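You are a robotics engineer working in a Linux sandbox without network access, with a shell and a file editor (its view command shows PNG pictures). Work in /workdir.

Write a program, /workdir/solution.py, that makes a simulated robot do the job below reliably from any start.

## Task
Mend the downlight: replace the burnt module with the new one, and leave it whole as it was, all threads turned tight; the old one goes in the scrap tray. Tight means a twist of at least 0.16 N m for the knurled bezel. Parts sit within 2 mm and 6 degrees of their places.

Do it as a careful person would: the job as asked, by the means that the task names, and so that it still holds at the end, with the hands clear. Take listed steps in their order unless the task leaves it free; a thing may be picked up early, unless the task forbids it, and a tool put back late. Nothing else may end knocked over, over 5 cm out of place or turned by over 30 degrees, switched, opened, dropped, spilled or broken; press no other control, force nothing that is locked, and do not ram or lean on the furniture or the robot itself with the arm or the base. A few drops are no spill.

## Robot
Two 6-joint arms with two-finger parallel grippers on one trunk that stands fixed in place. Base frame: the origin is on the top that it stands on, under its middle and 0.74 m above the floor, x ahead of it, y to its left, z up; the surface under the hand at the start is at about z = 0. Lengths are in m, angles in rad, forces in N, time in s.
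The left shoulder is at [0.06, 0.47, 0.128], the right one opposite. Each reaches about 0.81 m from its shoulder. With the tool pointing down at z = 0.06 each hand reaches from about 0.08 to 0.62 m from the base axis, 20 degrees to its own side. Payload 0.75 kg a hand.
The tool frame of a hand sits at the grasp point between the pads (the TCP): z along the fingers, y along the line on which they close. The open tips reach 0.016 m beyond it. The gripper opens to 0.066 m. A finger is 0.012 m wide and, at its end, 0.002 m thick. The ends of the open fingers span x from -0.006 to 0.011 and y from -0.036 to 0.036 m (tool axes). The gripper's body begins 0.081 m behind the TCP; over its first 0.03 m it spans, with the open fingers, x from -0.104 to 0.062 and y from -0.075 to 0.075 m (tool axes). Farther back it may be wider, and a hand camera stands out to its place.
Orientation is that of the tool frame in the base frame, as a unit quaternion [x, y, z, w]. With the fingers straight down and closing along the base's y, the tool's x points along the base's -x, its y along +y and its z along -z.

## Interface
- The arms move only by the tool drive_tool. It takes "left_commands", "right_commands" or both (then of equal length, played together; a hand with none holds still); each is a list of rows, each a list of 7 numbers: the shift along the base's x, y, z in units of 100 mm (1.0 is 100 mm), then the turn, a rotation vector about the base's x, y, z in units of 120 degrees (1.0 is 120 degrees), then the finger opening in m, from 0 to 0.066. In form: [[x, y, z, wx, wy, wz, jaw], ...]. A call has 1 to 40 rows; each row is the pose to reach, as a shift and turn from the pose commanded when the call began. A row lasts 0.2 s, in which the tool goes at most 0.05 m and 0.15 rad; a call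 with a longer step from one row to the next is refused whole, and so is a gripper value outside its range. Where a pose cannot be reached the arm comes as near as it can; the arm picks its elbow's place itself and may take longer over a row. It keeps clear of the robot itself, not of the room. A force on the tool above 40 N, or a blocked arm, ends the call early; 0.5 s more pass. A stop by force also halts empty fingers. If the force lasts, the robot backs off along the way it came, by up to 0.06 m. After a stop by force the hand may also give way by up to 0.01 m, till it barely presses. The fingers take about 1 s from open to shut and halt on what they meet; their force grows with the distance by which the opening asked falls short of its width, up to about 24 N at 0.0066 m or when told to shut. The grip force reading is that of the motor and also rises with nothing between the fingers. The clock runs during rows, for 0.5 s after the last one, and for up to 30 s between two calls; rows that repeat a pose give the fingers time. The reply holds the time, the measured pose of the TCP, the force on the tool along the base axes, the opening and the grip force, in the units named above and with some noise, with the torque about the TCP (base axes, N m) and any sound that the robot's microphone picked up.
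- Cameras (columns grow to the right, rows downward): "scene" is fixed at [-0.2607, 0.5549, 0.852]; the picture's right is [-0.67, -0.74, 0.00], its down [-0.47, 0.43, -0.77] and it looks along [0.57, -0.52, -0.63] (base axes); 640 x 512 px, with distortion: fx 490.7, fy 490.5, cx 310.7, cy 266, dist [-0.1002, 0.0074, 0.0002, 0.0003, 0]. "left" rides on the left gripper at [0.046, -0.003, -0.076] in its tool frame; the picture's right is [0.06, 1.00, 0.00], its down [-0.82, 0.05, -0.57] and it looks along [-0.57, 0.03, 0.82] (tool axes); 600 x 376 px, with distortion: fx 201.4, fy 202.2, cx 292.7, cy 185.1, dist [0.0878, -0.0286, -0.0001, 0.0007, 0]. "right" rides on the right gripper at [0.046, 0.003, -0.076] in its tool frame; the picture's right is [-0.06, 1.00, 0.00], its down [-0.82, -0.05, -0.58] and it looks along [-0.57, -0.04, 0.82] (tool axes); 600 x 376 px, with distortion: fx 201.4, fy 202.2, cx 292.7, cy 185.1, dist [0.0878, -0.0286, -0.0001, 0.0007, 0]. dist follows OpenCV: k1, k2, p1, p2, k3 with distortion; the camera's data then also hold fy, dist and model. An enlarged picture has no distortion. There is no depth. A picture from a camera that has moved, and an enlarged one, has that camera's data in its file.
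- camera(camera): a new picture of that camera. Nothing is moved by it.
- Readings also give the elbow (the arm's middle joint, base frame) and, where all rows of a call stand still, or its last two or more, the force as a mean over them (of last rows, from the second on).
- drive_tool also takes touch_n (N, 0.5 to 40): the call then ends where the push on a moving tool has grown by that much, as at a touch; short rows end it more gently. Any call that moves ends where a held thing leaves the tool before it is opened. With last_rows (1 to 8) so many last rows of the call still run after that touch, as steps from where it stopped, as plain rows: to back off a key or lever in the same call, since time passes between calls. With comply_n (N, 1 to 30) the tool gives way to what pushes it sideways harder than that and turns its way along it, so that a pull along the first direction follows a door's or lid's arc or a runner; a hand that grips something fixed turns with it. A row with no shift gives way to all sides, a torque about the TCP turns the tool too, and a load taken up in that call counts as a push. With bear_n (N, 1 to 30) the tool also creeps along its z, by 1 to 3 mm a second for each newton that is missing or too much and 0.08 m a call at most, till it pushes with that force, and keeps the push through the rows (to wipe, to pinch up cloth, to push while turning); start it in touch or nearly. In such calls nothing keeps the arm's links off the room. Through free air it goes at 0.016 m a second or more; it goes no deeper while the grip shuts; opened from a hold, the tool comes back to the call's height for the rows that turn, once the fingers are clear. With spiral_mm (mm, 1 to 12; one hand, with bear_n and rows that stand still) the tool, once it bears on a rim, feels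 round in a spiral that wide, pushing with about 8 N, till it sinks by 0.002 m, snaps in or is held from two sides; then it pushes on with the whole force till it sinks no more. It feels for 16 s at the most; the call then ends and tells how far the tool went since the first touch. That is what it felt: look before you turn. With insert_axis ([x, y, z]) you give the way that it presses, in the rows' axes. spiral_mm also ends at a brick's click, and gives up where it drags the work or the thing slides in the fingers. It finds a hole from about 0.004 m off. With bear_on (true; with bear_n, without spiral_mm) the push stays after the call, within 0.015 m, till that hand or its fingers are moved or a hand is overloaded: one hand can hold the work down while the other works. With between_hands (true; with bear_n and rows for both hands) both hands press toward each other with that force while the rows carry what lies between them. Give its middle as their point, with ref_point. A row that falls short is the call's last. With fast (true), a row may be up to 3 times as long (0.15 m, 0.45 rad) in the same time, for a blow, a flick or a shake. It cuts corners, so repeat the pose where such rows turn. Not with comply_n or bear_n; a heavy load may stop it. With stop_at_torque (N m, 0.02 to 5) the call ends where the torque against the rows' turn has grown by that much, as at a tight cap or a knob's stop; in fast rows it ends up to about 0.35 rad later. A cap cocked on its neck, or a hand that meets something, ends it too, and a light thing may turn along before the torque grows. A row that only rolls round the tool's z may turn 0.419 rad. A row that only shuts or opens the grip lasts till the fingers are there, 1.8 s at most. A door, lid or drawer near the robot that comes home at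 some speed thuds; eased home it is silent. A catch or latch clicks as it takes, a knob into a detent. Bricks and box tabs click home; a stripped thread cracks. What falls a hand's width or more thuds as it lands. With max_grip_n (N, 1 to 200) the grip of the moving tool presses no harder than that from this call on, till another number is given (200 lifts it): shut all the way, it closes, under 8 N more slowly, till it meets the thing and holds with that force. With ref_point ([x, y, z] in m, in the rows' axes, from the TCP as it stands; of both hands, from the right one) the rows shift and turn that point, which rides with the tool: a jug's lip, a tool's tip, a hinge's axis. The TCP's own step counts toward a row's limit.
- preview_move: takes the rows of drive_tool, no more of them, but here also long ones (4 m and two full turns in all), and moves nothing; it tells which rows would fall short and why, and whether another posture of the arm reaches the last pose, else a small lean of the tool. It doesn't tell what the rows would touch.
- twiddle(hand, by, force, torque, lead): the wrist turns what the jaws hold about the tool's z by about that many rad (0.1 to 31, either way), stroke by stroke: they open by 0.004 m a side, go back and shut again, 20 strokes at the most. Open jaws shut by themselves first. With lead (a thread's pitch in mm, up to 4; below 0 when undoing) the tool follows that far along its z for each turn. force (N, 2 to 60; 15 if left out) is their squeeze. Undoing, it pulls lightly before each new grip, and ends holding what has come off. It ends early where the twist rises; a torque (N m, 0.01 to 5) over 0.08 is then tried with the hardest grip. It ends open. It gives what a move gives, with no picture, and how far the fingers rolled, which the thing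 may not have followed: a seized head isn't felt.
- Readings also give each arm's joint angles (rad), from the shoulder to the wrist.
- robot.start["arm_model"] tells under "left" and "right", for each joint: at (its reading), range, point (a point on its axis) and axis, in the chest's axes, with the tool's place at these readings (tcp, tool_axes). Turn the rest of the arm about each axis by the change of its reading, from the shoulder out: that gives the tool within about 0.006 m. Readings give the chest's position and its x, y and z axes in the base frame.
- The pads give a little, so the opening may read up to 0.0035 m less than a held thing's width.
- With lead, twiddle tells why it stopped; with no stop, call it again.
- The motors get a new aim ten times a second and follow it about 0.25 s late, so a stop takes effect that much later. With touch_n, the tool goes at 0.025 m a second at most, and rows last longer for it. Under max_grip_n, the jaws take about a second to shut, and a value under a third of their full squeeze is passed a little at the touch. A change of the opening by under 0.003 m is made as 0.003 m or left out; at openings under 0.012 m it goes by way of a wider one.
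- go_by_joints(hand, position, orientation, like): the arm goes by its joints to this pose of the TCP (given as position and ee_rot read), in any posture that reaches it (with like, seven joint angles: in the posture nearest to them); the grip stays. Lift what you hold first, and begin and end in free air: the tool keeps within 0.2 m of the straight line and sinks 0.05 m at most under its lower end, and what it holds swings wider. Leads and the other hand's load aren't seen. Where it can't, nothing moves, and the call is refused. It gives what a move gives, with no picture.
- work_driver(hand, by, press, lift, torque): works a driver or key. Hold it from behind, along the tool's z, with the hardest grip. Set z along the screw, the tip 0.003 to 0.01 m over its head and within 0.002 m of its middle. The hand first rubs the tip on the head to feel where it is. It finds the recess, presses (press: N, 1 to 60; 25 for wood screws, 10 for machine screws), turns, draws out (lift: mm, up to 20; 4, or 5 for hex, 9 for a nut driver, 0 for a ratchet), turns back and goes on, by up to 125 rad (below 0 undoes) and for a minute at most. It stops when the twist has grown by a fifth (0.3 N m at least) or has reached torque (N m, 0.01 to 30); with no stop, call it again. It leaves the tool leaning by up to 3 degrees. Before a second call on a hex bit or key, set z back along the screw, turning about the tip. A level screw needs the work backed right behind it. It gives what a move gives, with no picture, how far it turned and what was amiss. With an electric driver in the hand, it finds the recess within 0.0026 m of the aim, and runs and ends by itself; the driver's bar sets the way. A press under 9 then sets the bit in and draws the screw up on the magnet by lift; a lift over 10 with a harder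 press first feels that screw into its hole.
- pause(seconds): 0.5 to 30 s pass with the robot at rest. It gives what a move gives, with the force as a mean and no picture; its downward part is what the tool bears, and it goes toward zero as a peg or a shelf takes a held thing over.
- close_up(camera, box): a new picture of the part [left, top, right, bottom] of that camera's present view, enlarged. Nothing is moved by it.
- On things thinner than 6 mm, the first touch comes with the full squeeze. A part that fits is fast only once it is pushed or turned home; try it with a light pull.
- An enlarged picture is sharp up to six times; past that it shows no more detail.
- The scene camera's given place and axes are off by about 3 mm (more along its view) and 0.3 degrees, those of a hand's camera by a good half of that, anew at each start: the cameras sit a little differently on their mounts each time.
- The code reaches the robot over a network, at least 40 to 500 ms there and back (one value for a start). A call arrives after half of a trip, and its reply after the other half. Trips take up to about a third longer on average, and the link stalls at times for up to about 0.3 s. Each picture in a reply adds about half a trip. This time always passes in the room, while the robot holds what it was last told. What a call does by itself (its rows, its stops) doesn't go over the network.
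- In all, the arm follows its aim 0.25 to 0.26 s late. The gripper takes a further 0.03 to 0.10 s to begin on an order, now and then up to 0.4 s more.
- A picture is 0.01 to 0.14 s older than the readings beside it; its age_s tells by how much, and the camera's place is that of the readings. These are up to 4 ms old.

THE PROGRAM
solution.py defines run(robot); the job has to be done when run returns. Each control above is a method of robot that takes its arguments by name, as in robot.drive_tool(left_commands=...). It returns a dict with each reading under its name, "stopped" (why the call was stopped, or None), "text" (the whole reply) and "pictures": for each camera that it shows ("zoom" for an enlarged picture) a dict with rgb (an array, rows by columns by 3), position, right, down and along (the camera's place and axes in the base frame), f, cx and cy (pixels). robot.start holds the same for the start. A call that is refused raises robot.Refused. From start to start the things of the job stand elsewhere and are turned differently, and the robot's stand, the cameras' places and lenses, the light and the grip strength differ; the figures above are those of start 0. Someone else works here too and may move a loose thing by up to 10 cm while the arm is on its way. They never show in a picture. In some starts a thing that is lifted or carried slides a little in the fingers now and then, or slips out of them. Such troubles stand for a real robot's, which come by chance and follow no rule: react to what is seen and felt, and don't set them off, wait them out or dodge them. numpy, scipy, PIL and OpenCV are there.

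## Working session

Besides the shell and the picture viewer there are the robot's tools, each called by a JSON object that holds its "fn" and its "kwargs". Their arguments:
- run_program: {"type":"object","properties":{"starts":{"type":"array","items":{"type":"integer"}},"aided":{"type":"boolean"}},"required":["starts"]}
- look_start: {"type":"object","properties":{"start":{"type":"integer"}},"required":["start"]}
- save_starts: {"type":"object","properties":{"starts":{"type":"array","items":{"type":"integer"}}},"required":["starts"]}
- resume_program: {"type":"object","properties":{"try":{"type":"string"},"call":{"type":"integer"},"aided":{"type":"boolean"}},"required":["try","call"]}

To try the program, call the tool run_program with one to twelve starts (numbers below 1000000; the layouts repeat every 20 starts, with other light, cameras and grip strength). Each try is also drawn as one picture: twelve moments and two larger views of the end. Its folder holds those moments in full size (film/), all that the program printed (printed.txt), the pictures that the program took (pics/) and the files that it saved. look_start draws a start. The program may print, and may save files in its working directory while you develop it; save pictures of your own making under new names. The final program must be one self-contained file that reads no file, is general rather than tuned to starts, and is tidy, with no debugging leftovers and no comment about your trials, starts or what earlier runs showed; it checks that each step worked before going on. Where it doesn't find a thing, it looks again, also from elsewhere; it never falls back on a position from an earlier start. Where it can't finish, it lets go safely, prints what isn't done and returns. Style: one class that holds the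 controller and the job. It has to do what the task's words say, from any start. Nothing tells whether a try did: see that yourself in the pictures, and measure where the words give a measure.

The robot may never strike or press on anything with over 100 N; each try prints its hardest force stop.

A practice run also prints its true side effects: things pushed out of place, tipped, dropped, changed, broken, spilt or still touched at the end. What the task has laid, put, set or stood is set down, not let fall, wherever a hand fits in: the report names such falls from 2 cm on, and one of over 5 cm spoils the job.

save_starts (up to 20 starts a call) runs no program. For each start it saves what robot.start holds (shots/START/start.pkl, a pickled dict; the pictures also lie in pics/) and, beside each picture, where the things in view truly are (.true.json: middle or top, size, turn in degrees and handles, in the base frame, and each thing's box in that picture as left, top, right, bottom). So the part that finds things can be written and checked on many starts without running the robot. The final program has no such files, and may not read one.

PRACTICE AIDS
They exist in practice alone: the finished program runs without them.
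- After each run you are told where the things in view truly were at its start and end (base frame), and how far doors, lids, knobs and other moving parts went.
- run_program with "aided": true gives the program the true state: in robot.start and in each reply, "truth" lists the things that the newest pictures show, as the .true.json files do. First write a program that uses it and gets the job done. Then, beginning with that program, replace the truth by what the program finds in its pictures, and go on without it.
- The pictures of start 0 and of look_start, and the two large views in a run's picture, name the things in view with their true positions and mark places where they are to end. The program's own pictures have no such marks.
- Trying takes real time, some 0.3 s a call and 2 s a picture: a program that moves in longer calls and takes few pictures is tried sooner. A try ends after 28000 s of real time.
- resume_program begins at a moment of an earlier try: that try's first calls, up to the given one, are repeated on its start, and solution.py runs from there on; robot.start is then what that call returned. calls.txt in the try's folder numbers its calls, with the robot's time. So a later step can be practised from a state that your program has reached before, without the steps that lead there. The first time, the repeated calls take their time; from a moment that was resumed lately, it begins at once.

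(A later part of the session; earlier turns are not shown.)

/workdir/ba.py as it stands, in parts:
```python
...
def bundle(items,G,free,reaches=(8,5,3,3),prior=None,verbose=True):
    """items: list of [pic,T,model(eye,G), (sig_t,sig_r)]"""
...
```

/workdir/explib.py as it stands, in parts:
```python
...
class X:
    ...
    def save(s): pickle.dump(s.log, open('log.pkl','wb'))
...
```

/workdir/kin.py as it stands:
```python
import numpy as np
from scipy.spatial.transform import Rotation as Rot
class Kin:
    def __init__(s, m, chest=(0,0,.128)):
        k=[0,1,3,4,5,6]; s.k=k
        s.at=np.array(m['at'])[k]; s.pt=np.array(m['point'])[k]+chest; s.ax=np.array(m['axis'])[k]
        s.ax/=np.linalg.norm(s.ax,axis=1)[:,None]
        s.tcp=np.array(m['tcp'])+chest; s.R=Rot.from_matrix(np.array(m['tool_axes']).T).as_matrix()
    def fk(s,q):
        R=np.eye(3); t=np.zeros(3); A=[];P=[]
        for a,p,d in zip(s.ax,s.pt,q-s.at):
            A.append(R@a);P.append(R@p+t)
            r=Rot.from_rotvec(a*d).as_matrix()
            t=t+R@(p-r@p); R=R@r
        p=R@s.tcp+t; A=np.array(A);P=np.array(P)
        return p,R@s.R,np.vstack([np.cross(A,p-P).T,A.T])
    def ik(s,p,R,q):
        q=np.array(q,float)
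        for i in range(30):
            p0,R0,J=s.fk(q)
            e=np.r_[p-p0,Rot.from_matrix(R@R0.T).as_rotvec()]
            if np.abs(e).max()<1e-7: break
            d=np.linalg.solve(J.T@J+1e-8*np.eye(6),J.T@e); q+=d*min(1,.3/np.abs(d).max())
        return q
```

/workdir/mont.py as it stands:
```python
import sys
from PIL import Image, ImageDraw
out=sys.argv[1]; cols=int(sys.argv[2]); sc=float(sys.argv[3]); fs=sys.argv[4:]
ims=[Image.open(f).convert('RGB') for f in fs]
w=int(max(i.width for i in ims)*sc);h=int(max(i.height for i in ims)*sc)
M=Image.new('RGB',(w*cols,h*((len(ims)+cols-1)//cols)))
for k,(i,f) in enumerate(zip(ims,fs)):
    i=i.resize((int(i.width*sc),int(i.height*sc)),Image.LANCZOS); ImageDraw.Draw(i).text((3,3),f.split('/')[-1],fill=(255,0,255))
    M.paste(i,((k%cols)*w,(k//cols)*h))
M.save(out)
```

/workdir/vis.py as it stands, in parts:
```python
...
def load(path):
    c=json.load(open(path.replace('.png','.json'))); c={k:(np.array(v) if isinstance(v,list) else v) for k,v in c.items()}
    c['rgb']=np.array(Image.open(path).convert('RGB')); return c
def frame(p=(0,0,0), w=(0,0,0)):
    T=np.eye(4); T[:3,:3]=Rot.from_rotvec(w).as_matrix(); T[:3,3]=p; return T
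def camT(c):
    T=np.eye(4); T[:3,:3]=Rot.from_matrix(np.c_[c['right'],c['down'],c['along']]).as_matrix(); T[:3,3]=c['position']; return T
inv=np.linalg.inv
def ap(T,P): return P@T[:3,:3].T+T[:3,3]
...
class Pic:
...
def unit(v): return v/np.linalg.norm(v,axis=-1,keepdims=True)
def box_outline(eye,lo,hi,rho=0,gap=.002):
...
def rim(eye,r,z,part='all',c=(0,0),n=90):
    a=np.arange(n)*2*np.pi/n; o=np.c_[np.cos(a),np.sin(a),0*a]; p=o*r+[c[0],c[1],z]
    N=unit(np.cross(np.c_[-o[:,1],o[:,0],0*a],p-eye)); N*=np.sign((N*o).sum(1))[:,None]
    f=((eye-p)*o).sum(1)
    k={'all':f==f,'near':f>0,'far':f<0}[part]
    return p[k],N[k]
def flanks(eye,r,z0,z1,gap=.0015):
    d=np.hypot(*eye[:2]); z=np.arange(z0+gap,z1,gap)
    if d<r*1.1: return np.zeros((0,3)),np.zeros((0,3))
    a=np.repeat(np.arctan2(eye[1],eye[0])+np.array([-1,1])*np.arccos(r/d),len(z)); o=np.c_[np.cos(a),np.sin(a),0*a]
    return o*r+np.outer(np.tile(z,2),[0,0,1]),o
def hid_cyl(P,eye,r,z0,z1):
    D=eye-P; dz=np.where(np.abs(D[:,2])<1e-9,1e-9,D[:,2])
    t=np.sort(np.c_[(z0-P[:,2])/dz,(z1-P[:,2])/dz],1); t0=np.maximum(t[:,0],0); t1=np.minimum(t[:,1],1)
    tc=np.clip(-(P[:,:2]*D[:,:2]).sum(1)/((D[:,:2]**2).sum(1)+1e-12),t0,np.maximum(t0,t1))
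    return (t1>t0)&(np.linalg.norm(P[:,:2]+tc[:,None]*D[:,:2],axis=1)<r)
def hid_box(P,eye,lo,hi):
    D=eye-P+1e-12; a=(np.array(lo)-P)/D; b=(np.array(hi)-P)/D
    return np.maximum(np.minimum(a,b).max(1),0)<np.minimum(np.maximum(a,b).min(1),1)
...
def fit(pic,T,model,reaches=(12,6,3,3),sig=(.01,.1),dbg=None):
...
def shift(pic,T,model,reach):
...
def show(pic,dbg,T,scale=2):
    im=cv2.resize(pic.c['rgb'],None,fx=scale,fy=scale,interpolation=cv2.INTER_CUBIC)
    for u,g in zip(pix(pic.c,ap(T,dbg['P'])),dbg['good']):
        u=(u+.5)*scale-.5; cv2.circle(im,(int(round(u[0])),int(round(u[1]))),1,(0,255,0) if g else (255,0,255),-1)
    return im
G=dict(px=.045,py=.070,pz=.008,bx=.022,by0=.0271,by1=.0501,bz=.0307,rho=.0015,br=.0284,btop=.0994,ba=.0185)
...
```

View /workdir/mine/m.png

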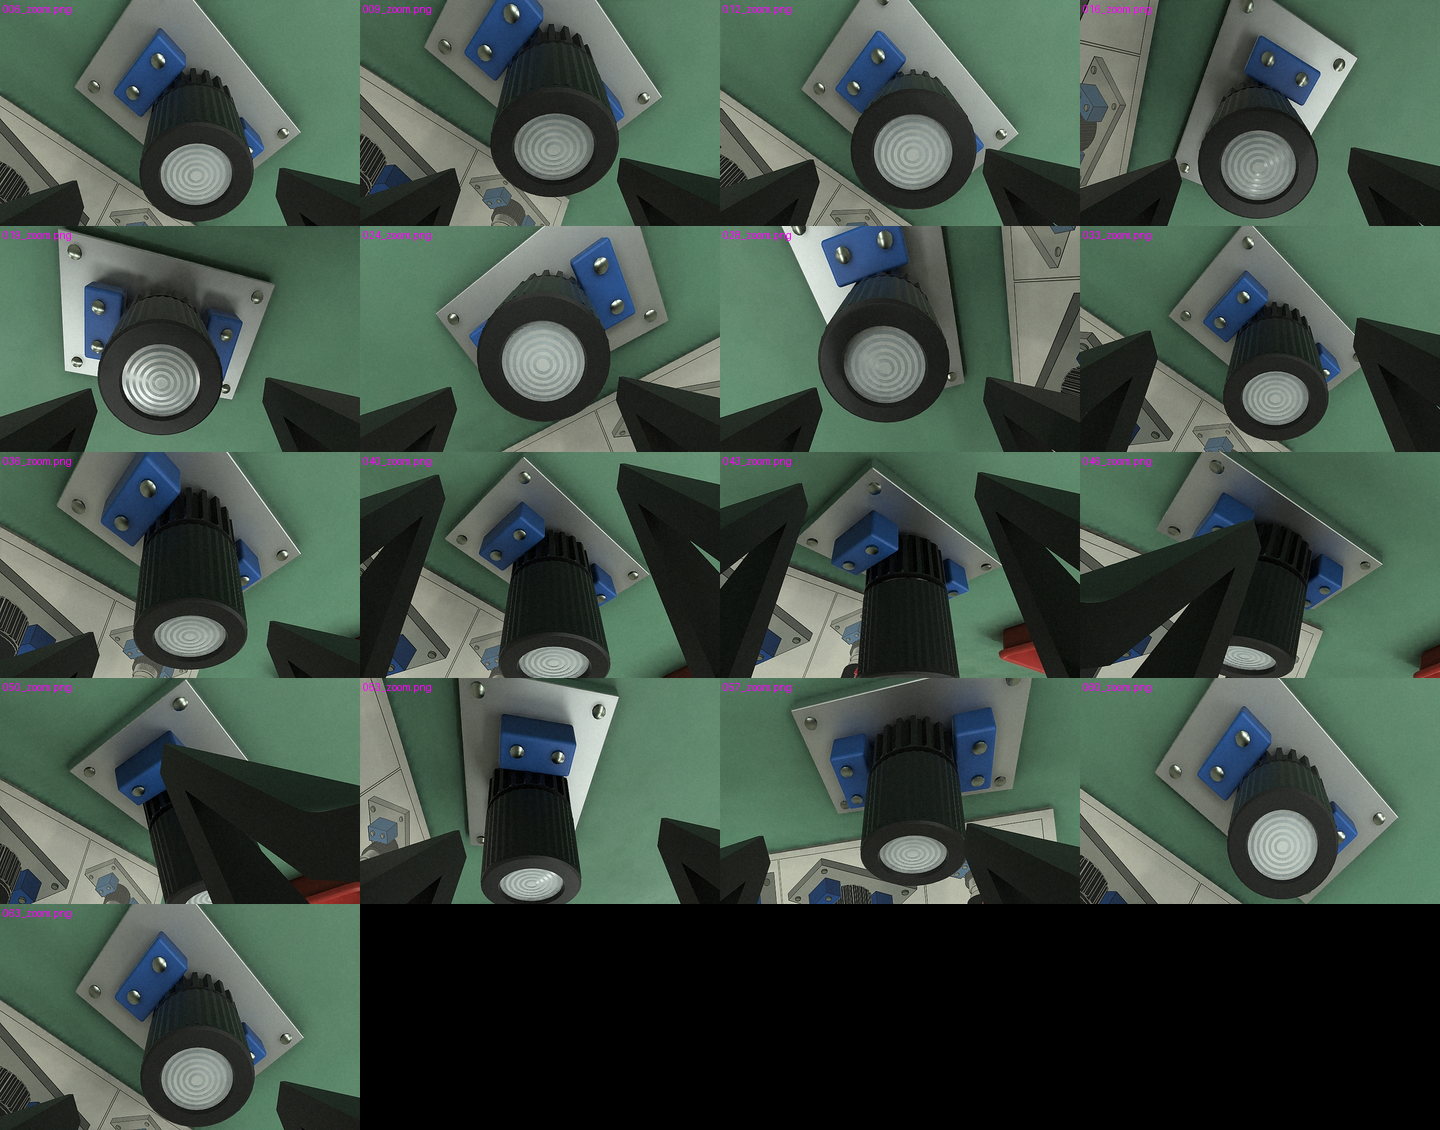

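```bash
cd /workdir && cat > an6.py <<'E'
import pickle,sys,json,numpy as np
from kin import *
from vis import *
np.set_printoptions(precision=1,suppress=True,linewidth=200)
data={}
for st in (0,2,5,17):
    log=pickle.load(open(f'runs/015_start{st}/log.pkl','rb')); S=pickle.load(open(f'shots/{st}/start.pkl','rb'))
    tr=json.load(open(f'shots/{st}/pics/000_scene.true.json'))['things']; J=frame([t['centre'] for t in tr if t['name']=='knurled bezel'][0][:2]+[0])
    h='right' if st!=17 else 'left'; K=Kin(S['arm_model'][h]); obs=[]
    for n,tag,k,r in log:
        if n=='drive_tool': last=r
        if tag=='full': 
            c={a:np.array(b) if isinstance(b,list) else b for a,b in r['pictures'][h].items()}; p=Pic(c); T=shift(p,inv(p.T)@J,jig,30); T,g,m=fit(p,T,jig,(8,5,3)); W=p.T@T; gain=p.gain
        if tag=='z':
            c={a:np.array(b) if isinstance(b,list) else b for a,b in r['pictures']['zoom'].items()}; p=Pic(c); d={}; T,g2,m2=fit(p,inv(p.T)@W,jig,(8,4,3),dbg=d)
            Tr=np.eye(4); Tr[:3,:3]=Rot.from_quat(last[h+'_ee_rot']).as_matrix(); Tr[:3,3]=last[h+'_position']
            E=J@inv(T)@inv(p.T); 
            print(st,g,m,g2,m2,'err',(ap(E,Tr[:3,3][None])[0]-Tr[:3,3])*1e3,np.degrees(Rot.from_matrix(E[:3,:3]).as_rotvec()),'mount',(inv(Tr)@p.T)[:3,3]*1e3)
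            obs.append(dict(q=np.array(last[h+'_joint angles'])[K.k],Tr=Tr,cam=p.T,T=T,cov=d['cov'],ok=g2/m2))
    data[st]=(h,S['arm_model'][h],J,obs)
print(c['right'],c['position'])
pickle.dump(data,open('mine/calib.pkl','wb'))
E
python an6.py
```

```text
0 284 287 259 271 err [ 1.9 -4.2 -0.9] [-3.   0.6  0.5] mount [ 46.2   1.1 -75.9]
0 230 231 228 234 err [ 1.  -3.8 -2.3] [-2.9  0.6  0.6] mount [ 46.3   1.8 -75.6]
0 270 283 254 273 err [ 2.  -4.5  0.2] [-3.1  0.3  0.3] mount [ 46.    1.9 -76.4]
0 105 272 185 278 err [ 2.9 -5.9  0.5] [-3.5  0.2  0.5] mount [ 47.1   2.2 -75.9]
0 221 323 222 320 err [ 4.6 -5.4  0.3] [-3.4 -0.3  0.4] mount [ 47.2   3.2 -76.2]
0 262 265 240 248 err [ 3.3 -2.8  0.4] [-2.8 -0.   0.2] mount [ 45.6   2.8 -75.9]
0 170 221 143 209 err [ 5.1 -4.   0.3] [-3.  -0.4  0.3] mount [ 46.3   3.7 -76. ]
0 284 307 261 296 err [ 2.8 -5.   1.2] [-3.1  0.6  0.5] mount [ 46.4   2.5 -76.2]
0 224 239 195 242 err [ 0.1 -3.8 -3.2] [-2.8  0.8  1.5] mount [ 46.3   2.  -75.9]
0 280 302 200 264 err [-0.5 -7.3  2.6] [-3.   0.3  1. ] mount [ 46.4   2.1 -76.1]
0 165 289 158 210 err [-8.  -8.6  0.3] [-3.1 -0.4  0.8] mount [ 47.    2.  -75.5]
0 183 298 143 260 err [ 3.6 -5.2  5.6] [-2.7  3.4  0.7] mount [ 45.8   2.2 -76.3]
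0 155 296 127 246 err [-3.8 -4.9  4.2] [-5.3  0.5  0.7] mount [ 45.9   2.2 -76.1]
0 170 306 130 240 err [-1.3 -5.6 -2.3] [-2.8  1.4  1.6] mount [ 46.9   2.  -76.2]
0 265 331 167 291 err [ 6.7 -2.2  4.9] [-2.5  1.  -0.2] mount [ 45.2   3.1 -75.8]
0 302 308 274 287 err [ 2.8 -4.2 -0.7] [-3.   0.6 -0.1] mount [ 46.    1.8 -76.1]
0 277 283 261 272 err [ 2.1 -4.2 -1.1] [-3.   0.6  0.5] mount [ 46.7   1.8 -75.3]
2 276 277 236 247 err [ 0.7 -9.4  1.1] [-1.   3.3 -0.2] mount [ 46.9   3.2 -75.8]
2 210 217 206 218 err [  1.8 -10.4  -0.2] [-0.9  3.2 -0.5] mount [ 47.1   3.1 -75.3]
2 156 274 260 269 err [ 0.6 -9.1  2.4] [-0.8  3.5 -0.2] mount [ 46.9   3.1 -76.2]
2 174 279 172 273 err [ 3.2 -8.8  2.5] [-1.   3.3 -0.1] mount [ 46.2   3.5 -76. ]
2 197 283 187 278 err [ 3.7 -6.3  2.6] [-0.7  3.  -0. ] mount [ 45.6   2.8 -76. ]
2 316 316 297 312 err [-0.3 -7.   2.4] [-0.6  3.4 -0.3] mount [ 47.    2.5 -76. ]
2 179 188 131 176 err [ 1.8 -5.7  2.3] [-0.7  3.2 -0.4] mount [ 46.3   2.  -75.9]
2 288 292 277 288 err [ 0.1 -8.7  3.3] [-1.1  3.5 -0.3] mount [ 47.1   3.2 -76. ]
2 219 243 222 247 err [  2.3 -11.2  -2. ] [-1.1  3.  -0.8] mount [ 47.    3.2 -76.1]
2 277 301 210 259 err [ -1.1 -12.5   4.5] [-0.7  3.5 -0.9] mount [ 47.3   3.3 -76. ]
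2 169 286 161 223 err [ -1.7 -18.8   2.6] [-0.9  3.2 -1.2] mount [ 47.6   3.2 -76.2]
2 199 292 148 238 err [ -1.9 -15.8   3.1] [-1.5  3.8 -0.8] mount [ 47.1   2.7 -76.5]
2 176 318 157 282 err [  0.2 -13.5  -0. ] [ 0.3  3.3 -0.5] mount [ 47.    3.1 -76. ]
2 92 271 73 234 err [ 0.6 -3.   9.8] [0.7 1.4 0.6] mount [ 46.3   3.1 -75.8]
2 250 341 209 315 err [  3.  -11.9   0.5] [-2.   4.9 -1.3] mount [ 47.1   2.  -75.5]
2 282 285 187 252 err [ 0.5 -7.8  1.5] [-1.1  3.3  0.5] mount [ 47.4   3.  -76.1]
2 269 271 230 245 err [ 1.  -9.5  1.2] [-1.1  3.3 -0.2] mount [ 47.4   3.2 -74.8]
5 268 270 239 258 err [ 0.7 -2.4  0.1] [-0.7  0.6  0.8] mount [ 46.6   2.5 -75.4]
5 200 201 193 207 err [ 0.3 -2.3 -0.3] [-0.8  0.5  0.6] mount [ 46.7   1.7 -75.6]
5 271 271 250 264 err [ 0.5 -2.7  0.7] [-0.6  0.6  0.8] mount [ 45.4   2.2 -75.7]
5 174 276 159 263 err [ 1.3 -1.8  0.9] [-0.5  0.5  0.9] mount [ 47.2   2.9 -75.8]
5 186 286 181 281 err [ 0.9 -0.9  0.9] [-0.3  0.5  1. ] mount [ 46.9   3.4 -76.5]
5 279 280 267 279 err [-0.5 -1.5  0.7] [-0.6  0.8  0.8] mount [ 45.8   2.2 -76. ]
5 199 202 158 198 err [-0.  -0.7  0.8] [-0.4  0.8  0.7] mount [ 46.1   3.7 -76.2]
5 299 302 276 284 err [ 0.4 -2.5  1.6] [-0.8  0.8  0.8] mount [ 47.    1.7 -75.5]
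5 213 228 206 232 err [ 0.1 -3.  -0.1] [-0.9  0.5  0.7] mount [ 46.7   1.9 -76.1]
5 259 301 199 265 err [-2.2 -5.2  2.7] [-0.6  0.5  0.8] mount [ 46.4   2.  -76. ]
5 186 284 148 245 err [-5.6 -9.1  2.3] [-0.6  0.   0.6] mount [ 47.    1.9 -76.1]
5 186 293 143 253 err [-1.3 -6.   5.9] [-0.1  2.7  1. ] mount [ 46.5   2.6 -76.3]
5 141 301 119 253 err [-0.5 -1.2 -0.9] [-0.6  0.6  0.8] mount [ 46.3   2.1 -76.1]
5 105 266 68 225 err [0.9 9.8 0.7] [-1.   0.5  1.5] mount [ 46.7   2.1 -76.1]
5 259 330 196 328 err [ 1.7 -2.4  3.4] [-0.9  2.7  0.4] mount [ 45.9   2.3 -75.9]
5 280 283 250 264 err [ 1.2 -2.5  0.5] [-0.7  0.5  0.8] mount [ 46.7   2.4 -75.9]
5 264 265 229 256 err [ 0.6 -2.2 -0.2] [-0.7  0.6  0.8] mount [ 46.7   1.9 -75.6]
17 257 259 236 249 err [1.6 5.2 1.7] [-0.4  2.7  0.6] mount [ 46.1  -2.5 -76.3]
17 209 213 202 215 err [2.1 5.7 1.1] [-0.3  2.6  0.9] mount [ 46.4  -1.9 -76. ]
17 274 277 257 267 err [1.8 4.8 2.5] [-0.4  2.6  0.5] mount [ 46.1  -2.1 -77. ]
17 298 300 283 297 err [1.3 5.  2.2] [-0.6  2.8  0.5] mount [ 45.6  -2.7 -76.9]
17 181 208 152 200 err [0.9 4.8 2.4] [-0.6  2.7  0.5] mount [ 46.4  -3.2 -76.8]
17 173 262 165 257 err [1.7 4.2 2.6] [-0.5  2.4  0.4] mount [ 47.   -2.8 -76.8]
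17 212 295 208 291 err [1.1 4.2 2.9] [-0.8  2.4  0.4] mount [ 46.9  -3.3 -76.9]
17 295 300 285 290 err [1.1 4.5 2.8] [-0.3  2.8  0.7] mount [ 46.9  -1.8 -76.6]
17 229 237 205 239 err [2.1 8.1 1. ] [-0.2  2.6  1.2] mount [ 46.1  -2.  -76.3]
17 276 301 208 270 err [-2.2  7.6  4.2] [-0.3  2.3  1.2] mount [ 46.5  -1.9 -76.6]
17 129 286 120 247 err [-5.9 10.   1.7] [0.1 0.4 2. ] mount [ 46.7  -1.8 -76. ]
17 161 301 135 266 err [0.8 4.9 1. ] [-0.7  2.5  1.3] mount [ 46.1  -2.1 -77.1]
17 182 295 154 253 err [ 0.4 10.1  6.3] [-0.4  5.2  1.1] mount [ 46.2  -1.5 -76.6]
17 266 330 204 308 err [2.  8.2 1.4] [0.3 4.8 1.3] mount [ 45.2  -2.6 -76.3]
17 203 288 166 232 err [2.8 3.9 5.1] [-1.3  2.1  0.6] mount [ 47.6  -3.3 -75.5]
17 282 284 235 273 err [1.9 4.8 1.7] [-0.3  2.7  0. ] mount [ 46.6  -2.2 -76.6]
17 271 274 253 264 err [1.7 5.2 1.2] [-0.3  2.7  0.6] mount [ 46.4  -2.  -75.7]
[ 0.8  0.6 -0. ] [0.3 0.1 0.2]
```

```bash
cd /workdir && cat > an7.py <<'E'
import pickle,sys,json,numpy as np
from kin import *
from vis import *
np.set_printoptions(precision=1,suppress=True,linewidth=200)
data=pickle.load(open('mine/calib.pkl','rb'))
def log6(T): return np.r_[T[:3,3],Rot.from_matrix(T[:3,:3]).as_rotvec()]
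for st,(h,am,J,obs) in data.items():
    K=Kin(am); S=pickle.load(open(f'shots/{st}/start.pkl','rb'))
    Tr=np.eye(4); Tr[:3,:3]=Rot.from_quat(S[h+'_ee_rot']).as_matrix(); Tr[:3,3]=S[h+'_position']
    M=inv(Tr)@camT({a:np.array(b) for a,b in S['pictures'][h].items() if a in('right','down','along','position')})
    obs=[o for o in obs if o['ok']>.56]
    for o in obs:
        T=o['cam']@inv(M); o['T0']=T; o['q']=K.ik(T[:3,3],T[:3,:3],o['q']); o['J']=K.fk(o['q'])[2]
    def pred(x,o):
        tau=o['J'][2]; dq=x[:6]+x[12:18]*tau
        p,R,_=K.fk(o['q']+dq); T=np.eye(4); T[:3,:3]=R; T[:3,3]=p
        return T@frame(x[6:9],x[9:12])@M
    def err(x,o):
        W=pred(x,o)@o['T']; return log6(inv(W)@J@frame(x[18:21]))
    for name,sd in (('offs',np.r_[[.05]*6,[.002]*3,[.004]*3,[1e-6]*6,[1e-6]*3]),('offs+comp',np.r_[[.05]*6,[.002]*3,[.004]*3,[.1]*6,[1e-6]*3]),('offs+comp+jig',np.r_[[.05]*6,[.002]*3,[.004]*3,[.1]*6,[.005]*3])):
        L=[np.linalg.cholesky(inv(o['cov']+np.diag([.0002]*3+[.002]*3)**2)).T for o in obs]
        r=least_squares(lambda z:np.r_[np.concatenate([l@err(z*sd,o) for l,o in zip(L,obs)]),z],np.zeros(21),loss='soft_l1'); x=r.x*sd
        E=np.array([err(x,o) for o in obs]); E[:,:3]+=np.cross(E[:,3:],[0,0,.08])
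        print(st,name,'cost %.0f'%r.cost,'dq',x[:6]*1e3,'mount',x[6:12]*1e3,'comp',x[12:18]*1e3,'jig',x[18:]*1e3,'rms',np.sqrt((E**2).mean(0))*1e3)
    print((E*1e3).T)
E
python an7.py
```

```text
0 offs cost 157 dq [  3.3  26.4 -18.  -37.5  31.1   4.4] mount [ 0.8  1.2 -6.2 -5.9  4.1  0. ] comp [-0.  0.  0. -0.  0.  0.] jig [-0. -0. -0.] rms [ 2.   1.7  0.7  1.9 10.9  3.9]
0 offs+comp cost 143 dq [  3.4  37.4 -38.1 -37.7  30.7   4.4] mount [ 0.8  1.2 -7.  -6.2  4.4  0. ] comp [ -0.   22.3 -68.8 -21.5 108.2  -0. ] jig [-0. -0. -0.] rms [ 2.2  1.9  0.4  2.1 10.3  3.8]
0 offs+comp+jig cost 120 dq [  9.4 -50.4  74.3 -36.9   7.7  10.6] mount [ 0.9  1.4 -1.2 -4.5  4.1  0.1] comp [  -0.   -77.1   78.4 -216.8  -64.1   -0. ] jig [-11.7  -8.4  -6.7] rms [1.6 0.8 0.7 3.4 7.5 4.2]
[[  0.1   0.8   0.2   0.   -0.1   0.2   0.2   0.2   0.3  -0.8  -5.5   0.8  -1.5   0.1]
 [  0.3   0.6  -0.    0.2   0.3   0.   -0.2  -0.    0.2  -0.4  -2.8  -0.2  -1.    0.1]
 [  0.   -0.3  -0.    0.1   0.   -0.1  -0.3   0.1  -0.3   0.8   1.3   1.9   0.2  -0.1]
 [  0.1   2.3   2.6   0.8  -0.1  -0.1  -0.1  -1.2   0.2  -1.8  -7.7  -9.    0.4  -0.4]
 [  1.8  -2.3  -3.7  -0.7  -2.6  -5.   -4.2   4.5   2.7  -2.4 -18.7  18.3   2.8   1.6]
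 [  1.3  -1.9  -1.3   1.4  -0.4  -2.4  -1.5   3.4   9.7   3.3  -7.   -8.1   1.3   1.3]]
2 offs cost 165 dq [-33.   11.3   7.   44.4  22.1 -36.1] mount [ 1.9 -0.3 -9.  -4.5  3.2 -0.2] comp [ 0. -0.  0. -0.  0. -0.] jig [-0.  0. -0.] rms [ 1.3  2.2  0.5  4.3 11.1  2.5]
2 offs+comp cost 157 dq [-32.4  -1.8   3.3  43.7  26.2 -35.1] mount [ 1.8 -0.2 -7.7 -4.8  4.  -0.2] comp [ -0.  -29.3  -2.4 -44.   21.9   0.1] jig [-0.  0. -0.] rms [ 1.3  2.5  0.3  3.4 10.7  2.4]
2 offs+comp+jig cost 134 dq [-12.5  -6.2  36.3  44.9   4.7 -17.4] mount [ 2.2  0.1 -1.5 -2.4  3.2 -0.1] comp [  -0.   -25.5   18.8 -134.6  -35.8    0.2] jig [ -9.2   1.6 -11.6] rms [1.5 1.5 0.4 3.1 7.8 2.9]
[[-0.   0.6  0.1 -0.1 -0.1  0.3  0.3  0.   0.3 -0.1 -1.9 -5.2  1.7 -0.9  0.1]
 [ 0.3  1.2  0.8  0.7  0.5  0.2 -0.2  0.   1.1 -1.2 -5.  -1.1 -0.1 -1.5  0.1]
 [-0.3 -0.3 -0.2 -0.   0.  -0.1  0.  -0.2 -1.   0.3  0.6  0.7  0.9 -0.   0.1]
 [-1.6  3.1  1.  -0.3 -0.1 -0.5 -2.  -6.1  0.8  1.9  5.   6.  -1.  -4.4 -2. ]
 [-0.2 -0.9 -0.7  0.2 -1.7 -1.4 -0.9  0.7  0.4  4.1  4.4 16.5 24.2 -1.2 -0.2]
 [ 0.5  0.6  2.6  2.8  5.4  1.  -0.4 -0.7 -0.7 -1.9  0.2  1.2 -8.3  1.9  0.4]]
5 offs cost 179 dq [ -4.6   7.5   3.7   4.2   1.5 -19.6] mount [ 0.7 -0.5 -5.3  0.9  2.1 -0.1] comp [ 0. -0.  0. -0.  0.  0.] jig [ 0.  0. -0.] rms [ 1.5  1.5  0.7  4.1 15.2  2.1]
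5 offs+comp cost 161 dq [ -4.5   1.6   0.7   4.2  -2.5 -19.1] mount [ 0.6 -0.5 -6.9  1.1  3.4 -0.1] comp [ -0.  -17.1 -21.3 -26.4  82.6   0. ] jig [-0. -0. -0.] rms [ 1.6  1.5  0.4  3.4 14.7  2.2]
5 offs+comp+jig cost 144 dq [ -2.  -14.4  29.3   3.9 -18.  -16.8] mount [ 0.8 -0.4  0.6  0.6  2.7 -0.1] comp [  -0.   -33.4   -7.2 -143.3   12.9    0. ] jig [ -2.7  -2.3 -10.8] rms [ 1.5  1.3  0.5  3.2 12.7  2.8]
[[ 0.2  0.6  0.4  0.2 -0.1  0.5  0.2  0.1  0.2 -1.1 -4.  -3.5  1.6 -0.6  0.2]
 [-0.   0.8 -0.1  0.2 -0.   0.1 -0.1 -0.3  0.4 -1.2 -4.2 -0.5 -0.1 -2.2  0.1]
 [-0.3 -0.2  0.   0.1  0.1 -0.1 -0.   0.  -0.3  0.2  0.1 -0.   1.6  0.2 -0.5]
 [ 0.4 -0.1  2.3  1.4  1.5 -1.3 -0.  -2.7 -0.8 -1.2  0.4 11.6  0.3  0.3  0.6]
 [ 1.9  0.5 -1.5 -0.6  1.  -1.2  1.1  2.4  3.6 -1.2 -4.9 41.7 24.7  0.6  1.2]
 [ 0.6 -2.5 -0.   1.4  3.5 -0.2 -1.7  0.2  0.6  0.2 -0.7  4.5 -8.4 -0.3  0.6]]
17 offs cost 150 dq [-23.5   2.8   5.8  42.6  10.6 -15.4] mount [-0.3  0.6 -5.4  0.4  3.1  0.1] comp [ 0. -0.  0.  0.  0. -0.] jig [-0.  0. -0.] rms [ 1.   1.1  0.5  3.8 15.7  2. ]
17 offs+comp cost 147 dq [-23.2  -3.    9.6  42.4   7.7 -15.2] mount [-0.4  0.6 -6.2  0.5  4.1  0.1] comp [  0.  -11.4   2.6  30.1  23.6   0. ] jig [-0.  0. -0.] rms [ 1.   1.1  0.5  3.5 16.   2.2]
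17 offs+comp+jig cost 125 dq [-15.6 -35.2  38.8  42.8   0.4  -8.6] mount [-0.3  0.5 -1.3 -0.4  3.6  0.1] comp [ -0.  -48.5  29.3 -52.8 -24.    0. ] jig [-5.5  0.2 -4.5] rms [ 1.1  0.5  0.3  3.4 14.7  2.3]
[[  0.2   0.3   0.   -0.    0.    0.1   0.1   0.2  -0.4  -1.8  -3.8  -0.9   0.1  -0.1   0.3]
 [ -0.2  -0.9   0.   -0.    0.2   0.1   0.1  -0.    0.1   1.7   0.4  -0.1  -0.2   0.6  -0.3]
 [ -0.3  -0.1   0.2  -0.    0.   -0.    0.1  -0.3   0.    0.7  -0.7   0.2  -0.   -0.1  -0.5]
 [ -0.   -1.5  -1.1  -0.1   1.5  -1.6  -1.7   3.5  -0.2   2.4 -10.3   2.3  -5.7  -0.1   0.4]
 [  0.5  -0.6  -2.5  -2.2   0.1  -1.6  -0.8   1.5   2.7  -3.7  46.9  31.4   4.8   1.1   0.5]
 [ -0.4   0.2  -0.4   0.5   1.7  -0.7  -0.6   1.1  -1.7   0.5  -5.1   4.3  -5.1   0.8  -0.1]]
```

```bash
cd /workdir && cat > t3.py <<'E'
import pickle,sys,json,numpy as np
from vis import *
ims=[]
for st,fs in ((0,['009','036','043','046','053','057']),):
    tr=json.load(open(f'shots/{st}/pics/000_scene.true.json'))['things']; J=frame([t['centre'] for t in tr if t['name']=='knurled bezel'][0][:2]+[0])
    for f in fs:
        p=Pic(load(f'runs/015_start{st}/pics/{f}_zoom.png')); T=inv(p.T)@J; T=shift(p,T,jig,60); d={}; T,g,m=fit(p,T,jig,(12,6,3,3),dbg=d)
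        im=show(p,d,T,1.3) if 0 else show(p,d,T,2); Image.fromarray(im).save(f'mine/f{len(ims)}.png'); ims.append(im); print(g,m)
E
python t3.py; python mont.py mine/m.png 2 0.8 mine/f[0-5].png
```

```text
228 234
194 241
130 195
69 256
131 240
160 285
```

View /workdir/mine/m.png

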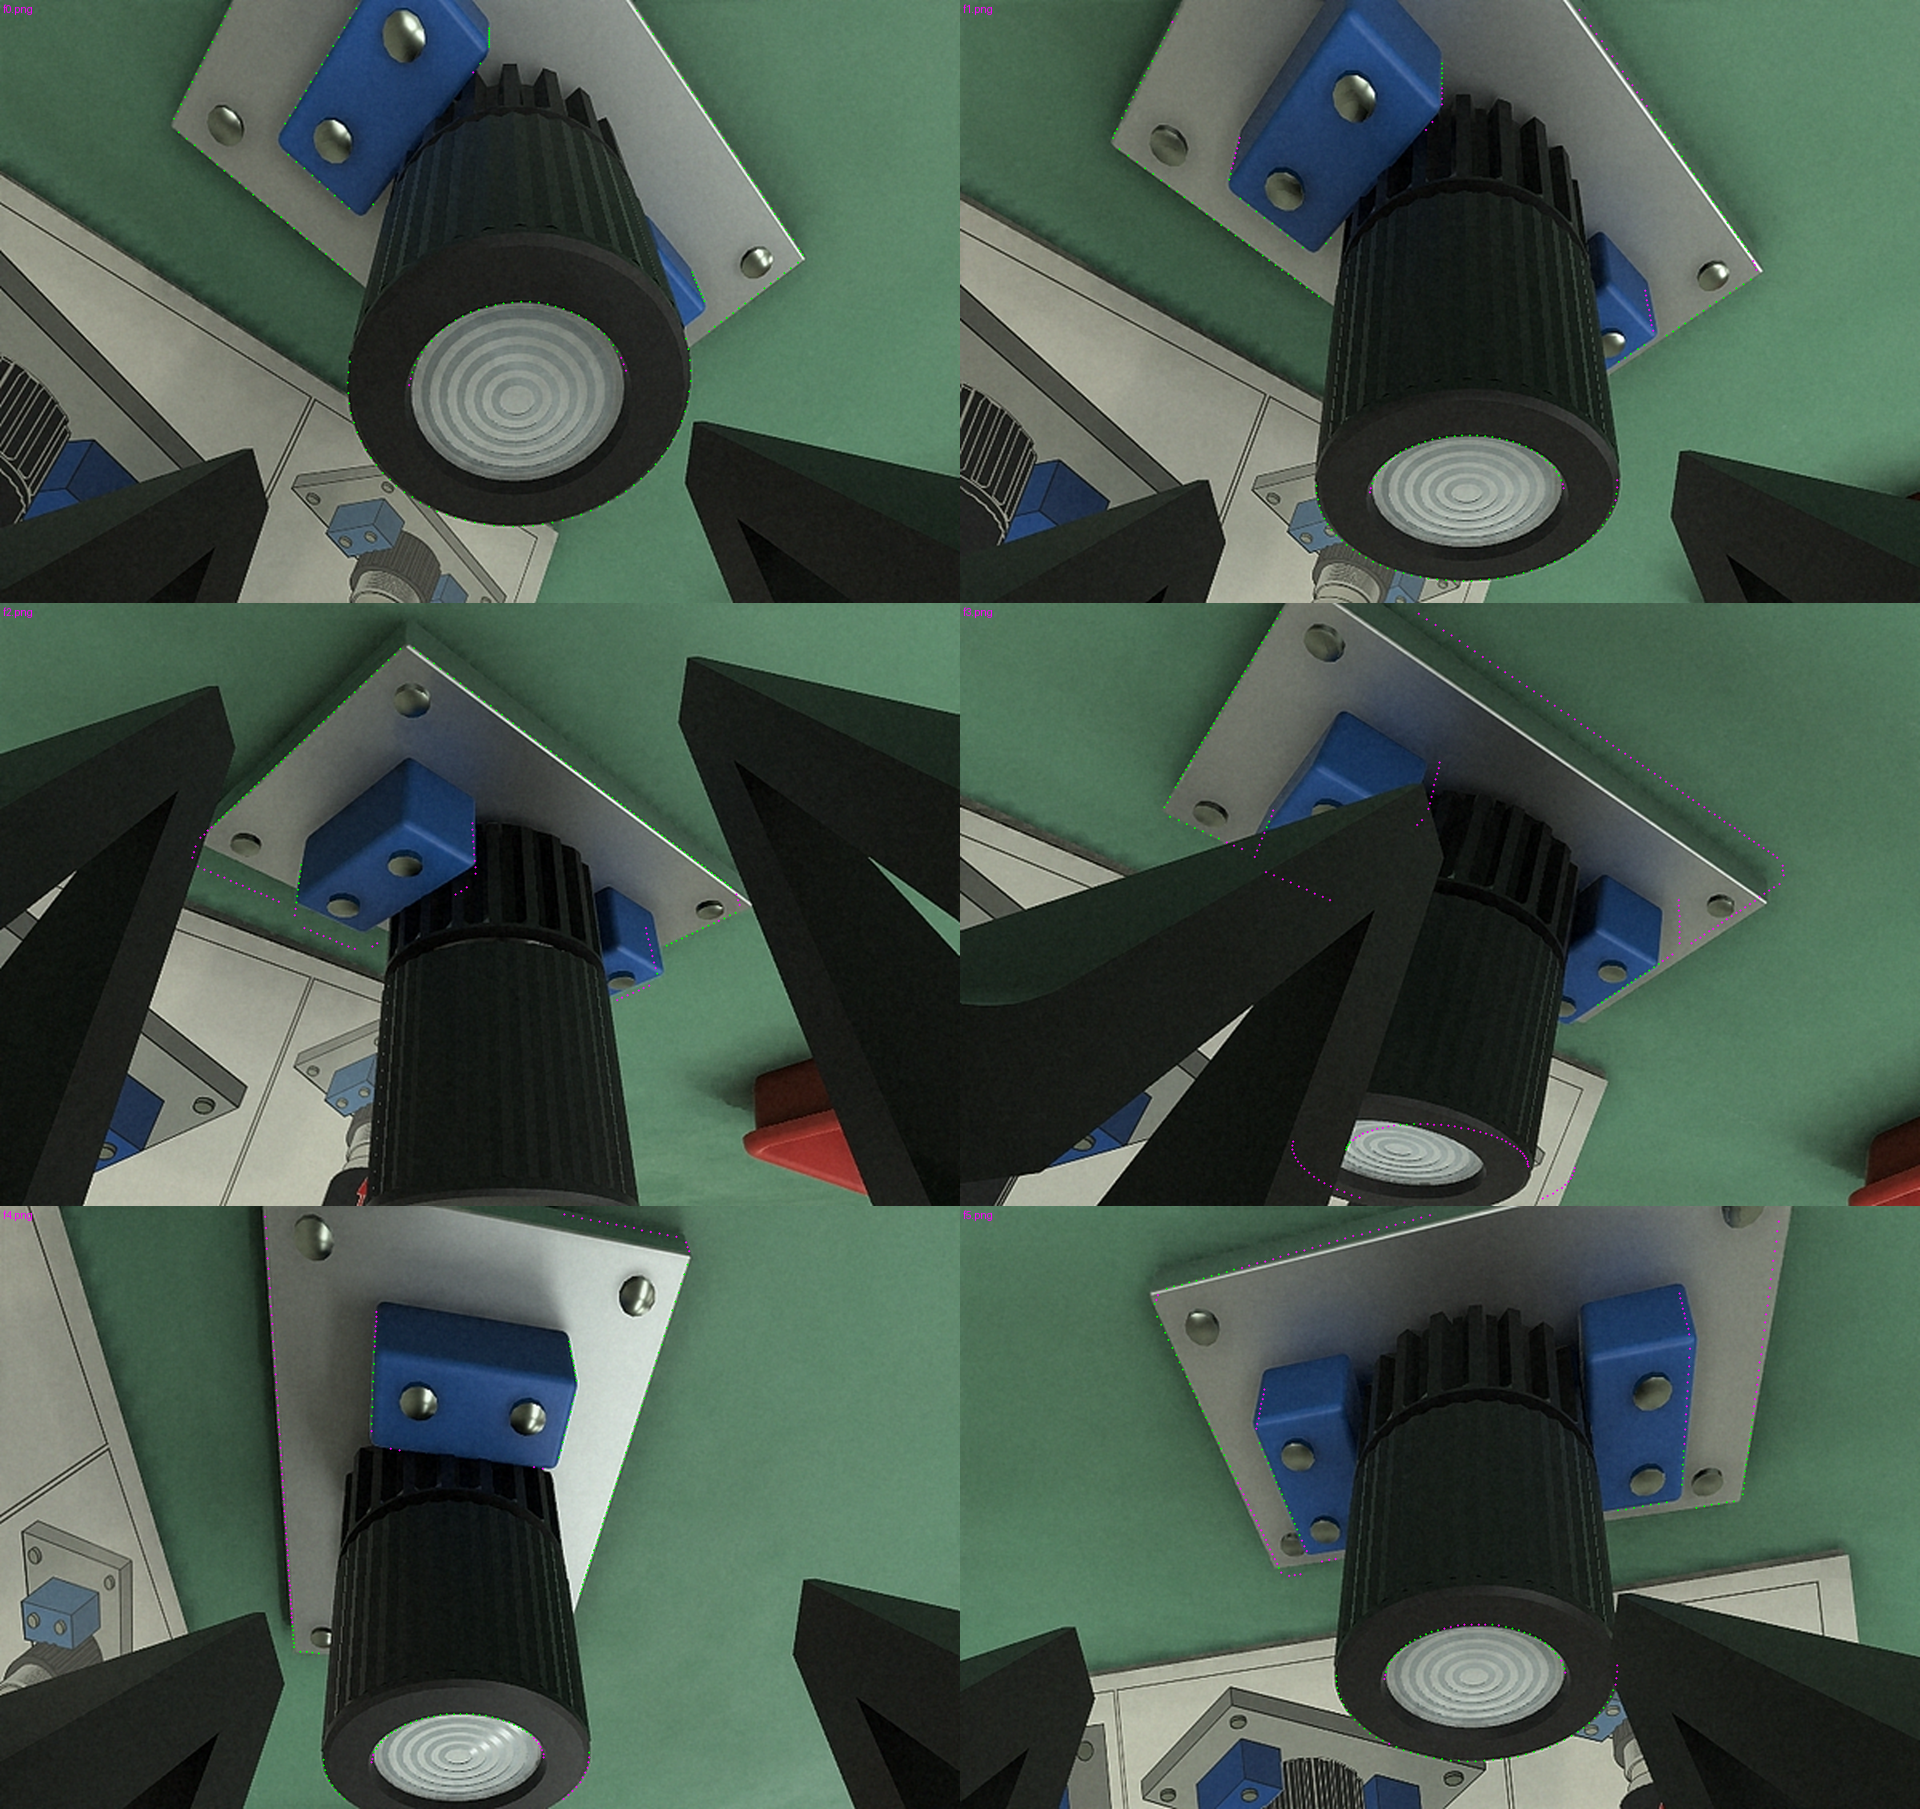

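```bash
cd /workdir && cat >> vis.py <<'E'
def rect(eye,a,b,z,gap=.002):
    P=[];N=[]
    for ax,(l,w) in enumerate(((a,b),(b,a))):
        t=np.arange(-l+gap,l-gap/2,gap)
        for s in (-1,1):
            p=np.zeros((len(t),3)); p[:,ax]=t; p[:,1-ax]=s*w; p[:,2]=z
            n=unit(np.cross(np.eye(3)[ax],p-eye)); P.append(p); N.append(n*np.sign(s*n[:,1-ax])[:,None])
    return np.vstack(P),np.vstack(N)
G.update(bf=.0286,lz=.097,az=.1,ba2=.0185)
def jig(eye,G=G,top=.1,bezel=True):
    E=[]; blocks=[((-G['bx'],a,G['pz']-G['rho']),(G['bx'],b,G['bz'])) for a,b in ((G['by0'],G['by1']),(-G['by1'],-G['by0']))]
    P,N=rect(eye,G['px'],G['py'],G['pz'])
    k=~hid_cyl(P,eye,.031,0,top+.002)
    for lo,hi in blocks: k&=~hid_box(P,eye,np.array(lo)-.002,np.array(hi)+.002)
    E.append((P[k],N[k],'pale','green'))
    for lo,hi in blocks:
        P,N=box_outline(eye,lo,hi,G['rho']); k=~hid_cyl(P,eye,.031,0,top+.002)&(P[:,2]>G['pz']+.003)
        E.append((P[k],N[k],'blue','pale|green'))
    if bezel:
        E.append((*rim(eye,G['br'],G['btop'],'far'),'dark','pale|green|blue'))
        E.append((*flanks(eye,G['bf'],.05,.098),'dark','pale|green|blue'))
        P,N=rim(eye,G['ba'],G['az'],'near'); k=(unit(P[:,:2])@unit(eye[:2]))>.5; E.append((P[k],N[k],'pale','dark'))
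        P,N=rim(eye,G['ba2'],G['lz'],'far'); k=(unit(P[:,:2])@unit(eye[:2]))<-.1; E.append((P[k],N[k],'pale','dark'))
    return E
E
cat > ba2.py <<'E'
from ba import *
import glob
items=[]
for st in (0,2,5,17):
    tr=json.load(open(f'shots/{st}/pics/000_scene.true.json'))['things']; J=frame([t['centre'] for t in tr if t['name']=='knurled bezel'][0][:2]+[0])
    for f in sorted(glob.glob(f'runs/015_start{st}/pics/*_zoom.png'))[(st%2)::2]:
        p=Pic(load(f)); T=inv(p.T)@J; T=shift(p,T,jig,60); T,g,m=fit(p,T,jig,(12,6,3,3))
        if g/m>.5: items.append([p,T,lambda e,G:jig(e,G),(.01,.1)])
print(len(items))
G2=bundle(items,G,['px','bx','by0','by1','bz','rho','br','btop','bf','ba','az','ba2','lz'],reaches=(5,3,3))
E
python ba2.py
```

```text
31
{'px': '45.00+-0.02', 'bx': '22.09+-0.05', 'by0': '27.03+-0.06', 'by1': '50.21+-0.04', 'bz': '30.55+-0.08', 'rho': '2.25+-0.17', 'br': '28.57+-0.03', 'btop': '98.38+-0.07', 'bf': '28.82+-0.02', 'ba': '18.99+-0.04', 'az': '99.37+-0.10', 'ba2': '18.16+-0.03', 'lz': '96.45+-0.07'}
338/346:0.21 325/342:0.22 309/348:0.25 215/229:0.23 312/314:0.21 221/222:0.16 190/192:0.18 360/363:0.22 334/344:0.20 322/327:0.19 270/296:0.24 204/228:0.32 313/314:0.18 222/224:0.21 236/239:0.18 363/366:0.19 269/275:0.22 234/253:0.26 342/353:0.22 347/351:0.23 311/312:0.25 234/234:0.20 208/211:0.20 313/316:0.25 288/298:0.21 365/381:0.29 253/272:0.24 368/372:0.16 346/347:0.15 384/384:0.18 305/312:0.23 
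```

```bash
cd /workdir && sed -i 's/^G.update(bf=.0286.*/G.update(bx=.0221,by0=.0270,by1=.0502,bz=.03055,rho=.00225,br=.02857,btop=.09838,bf=.0288,ba=.019,az=.09937,ba2=.01816,lz=.09645)/' vis.py && python an6.py > /dev/null && python an7.py
```

```text
0 offs cost 113 dq [  3.6  22.7 -25.1 -38.   41.6   5.6] mount [ 1.4  1.4 -1.3 -5.  -0.   0. ] comp [ 0.  0. -0.  0. -0. -0.] jig [-0. -0.  0.] rms [0.5 1.  1.  1.5 1.6 1. ]
0 offs+comp cost 57 dq [  3.2  49.9 -41.6 -37.3  42.7   5.2] mount [ 1.6  1.3 -1.7 -4.7 -2.1  0. ] comp [  0.   62.2 -48.6  38.   16.6   0. ] jig [-0. -0. -0.] rms [0.3 0.8 0.2 2.8 2.5 1. ]
0 offs+comp+jig cost 16 dq [ 11.9  13.2  -2.5 -36.5  37.8  12.9] mount [ 1.6  1.5 -1.3 -3.2 -1.9  0.1] comp [  0.   17.1   2.3 -20.7 -16.7   0. ] jig [-6.8 -1.4  0. ] rms [0.1 0.1 0.2 1.3 2.2 0.8]
[[-0.   0.1  0.1 -0.1 -0.1 -0.1 -0.1 -0.   0.  -0.2 -0.  -0.2 -0.1 -0.  -0.2  0. ]
 [ 0.2  0.  -0.   0.3  0.1 -0.1 -0.   0.   0.1 -0.  -0.1 -0.1  0.1 -0.2  0.2  0.1]
 [ 0.1 -0.2 -0.   0.   0.  -0.3  0.  -0.3  0.  -0.2 -0.2  0.3  0.4  0.2  0.4  0. ]
 [-0.5 -0.5 -0.3 -2.8 -0.2 -0.3 -0.6 -0.5 -1.4 -0.9  0.4 -0.7 -3.7 -0.6 -0.1 -0.3]
 [-0.3 -0.2  0.1 -7.  -1.3 -1.6 -0.  -0.4  0.  -1.3  0.2 -4.2 -1.2  0.5 -0.5 -0.5]
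 [ 0.1  0.2 -0.1  0.4 -1.9  0.9  0.   1.1 -0.7 -1.1  0.2 -0.6  1.2 -0.4  0.5  0.1]]
2 offs cost 77 dq [-33.9   5.5  -8.2  44.5  42.4 -36.8] mount [ 2.4 -0.3 -1.5 -5.  -0.1 -0.2] comp [ 0.  0. -0.  0. -0. -0.] jig [-0. -0.  0.] rms [0.6 0.6 0.4 2.3 2.4 2.4]
2 offs+comp cost 70 dq [-33.8  13.8  -6.6  44.5  42.1 -36.7] mount [ 2.6 -0.3 -1.9 -4.9 -1.4 -0.2] comp [  0.   18.4   5.8  15.5 -16.1   0.1] jig [-0.  0. -0.] rms [0.6 0.5 0.3 2.3 2.3 2.5]
2 offs+comp+jig cost 17 dq [-14.5  13.8  -7.2  45.   39.8 -19.6] mount [ 2.6  0.1 -1.7 -2.2 -1.8 -0.1] comp [  0.   18.8  -3.9  -4.8 -13.2  -0. ] jig [-7.2  3.7 -0.8] rms [0.1 0.1 0.3 1.3 1.  1.3]
[[-0.   0.  -0.2 -0.   0.1 -0.2  0.   0.1 -0.2  0.1  0.   0.  -0.1  0.1  0.2  0.1]
 [-0.1 -0.1  0.2  0.1  0.1  0.1 -0.3 -0.1 -0.1  0.   0.1  0.2 -0.  -0.1  0.1 -0.2]
 [ 0.   0.  -0.2 -0.1  0.  -0.  -0.   0.  -0.2 -0.  -0.2 -0.6  0.4  0.1  0.5  0.4]
 [-0.2  0.5 -0.4 -2.   0.1  0.2 -4.  -0.6  1.6 -0.   0.7 -0.3  1.4 -0.   0.2 -0.1]
 [-0.5  0.1  0.2  1.6 -0.3 -0.3  1.3 -0.   0.1  0.5 -0.5  1.6 -1.7  1.2 -1.5 -0.2]
 [ 0.4  1.3  0.9  3.9 -0.4 -0.7 -1.2  0.1  0.9 -1.5 -1.3 -0.9  0.2  0.3 -0.1  0.5]]
5 offs cost 42 dq [ -2.7   4.3  -6.    1.6  14.4 -17.1] mount [ 1.3 -0.7 -0.3 -0.8 -1.4 -0.1] comp [ 0.  0. -0.  0. -0.  0.] jig [-0. -0.  0.] rms [0.4 0.2 0.4 1.9 2.8 1.2]
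5 offs+comp cost 27 dq [ -2.5  14.9 -12.1   1.2  16.3 -16.9] mount [ 1.4 -0.7 -0.1 -0.9 -2.9 -0.1] comp [  0.   22.9 -13.4   2.5   1.1   0. ] jig [-0. -0. -0.] rms [0.3 0.2 0.2 2.  2.9 1.1]
5 offs+comp+jig cost 27 dq [ -1.6  11.5  -8.7   1.3  15.5 -16.1] mount [ 1.4 -0.6  0.  -0.8 -2.9 -0.1] comp [ -0.   18.7 -10.5  -4.4   0.2  -0. ] jig [-0.6 -0.2 -0.2] rms [0.3 0.2 0.2 2.  2.8 1.1]
[[ 0.3  0.   0.3  0.2  0.2  0.3  0.1  0.1  0.1  0.  -0.2  0.1 -0.1 -0.1  0.5  0.8  0.2]
 [-0.2  0.1 -0.2 -0.1 -0.3  0.2 -0.  -0.1 -0.  -0.1  0.   0.1 -0.1 -0.5  0.1 -0.4  0.1]
 [-0.  -0.2 -0.1 -0.   0.1 -0.  -0.1  0.1 -0.  -0.  -0.1  0.1 -0.1  0.2  0.1  0.5 -0.3]
 [ 0.7  0.7  0.7  1.7  3.7 -1.3  1.6  0.2  1.3 -0.3  5.6 -0.1 -1.6  1.   1.8  1.4  1.3]
 [ 1.5  1.8 -0.   2.5  4.2  3.2  6.7  0.7  2.1  0.8 -1.3  4.   0.4  1.3  4.4  0.2  1.2]
 [ 0.3 -0.1  0.8  3.2  1.1 -0.5 -0.5  0.4 -1.1 -0.2  0.3 -2.1  0.5  0.5 -0.1 -0.4  0.5]]
17 offs cost 54 dq [-23.1  -1.    3.3  41.5  15.  -14.2] mount [ 0.1  0.7 -2.   1.2  0.9  0.1] comp [-0.  0. -0.  0. -0.  0.] jig [-0.  0. -0.] rms [0.3 0.4 0.4 1.7 3.1 1.6]
17 offs+comp cost 33 dq [-23.1  14.3  -2.7  41.5  16.6 -14. ] mount [ 0.3  0.7 -2.7  1.3 -1.2  0.1] comp [-0.  24.7 -9.9 21.8 -4.8 -0. ] jig [-0.  0. -0.] rms [0.2 0.3 0.2 1.4 2.3 1.8]
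17 offs+comp+jig cost 17 dq [-15.5   3.9   7.1  41.6  15.9  -8. ] mount [ 0.4  0.5 -1.5 -0.1 -1.6  0.1] comp [  0.   13.5   2.4  -9.  -17.2  -0. ] jig [-4.  -1.3 -0.7] rms [0.1 0.2 0.2 1.  1.5 1.3]
[[ 0.   0.1  0.1  0.2  0.2  0.1  0.1  0.1 -0.1 -0.1 -0.2  0.  -0.1 -0.   0.   0.   0.1]
 [ 0.2 -0.3 -0.  -0.2  0.2 -0.   0.1  0.1  0.   0.  -0.3  0.1 -0.2  0.3 -0.1  0.2  0.1]
 [ 0.1 -0.1  0.1 -0.1 -0.1 -0.2  0.   0.  -0.   0.1 -0.1 -0.1  0.   0.3 -0.2  0.7 -0.1]
 [-0.8 -1.2  0.2  0.1 -0.3  0.2 -2.6  0.2 -1.5  1.1  0.4  0.4 -0.1 -0.7 -1.1 -1.5 -0.5]
 [ 0.5  0.4 -0.3  1.4  3.4  1.1  3.2  0.2  1.1 -0.5  1.7  0.2  2.   1.1  1.4 -0.3  0.3]
 [-1.  -1.7 -1.   0.7  0.7 -1.8  2.8  0.2 -0.9  0.6  2.1  0.3  0.8  0.1  1.9 -0.4 -0.7]]
```

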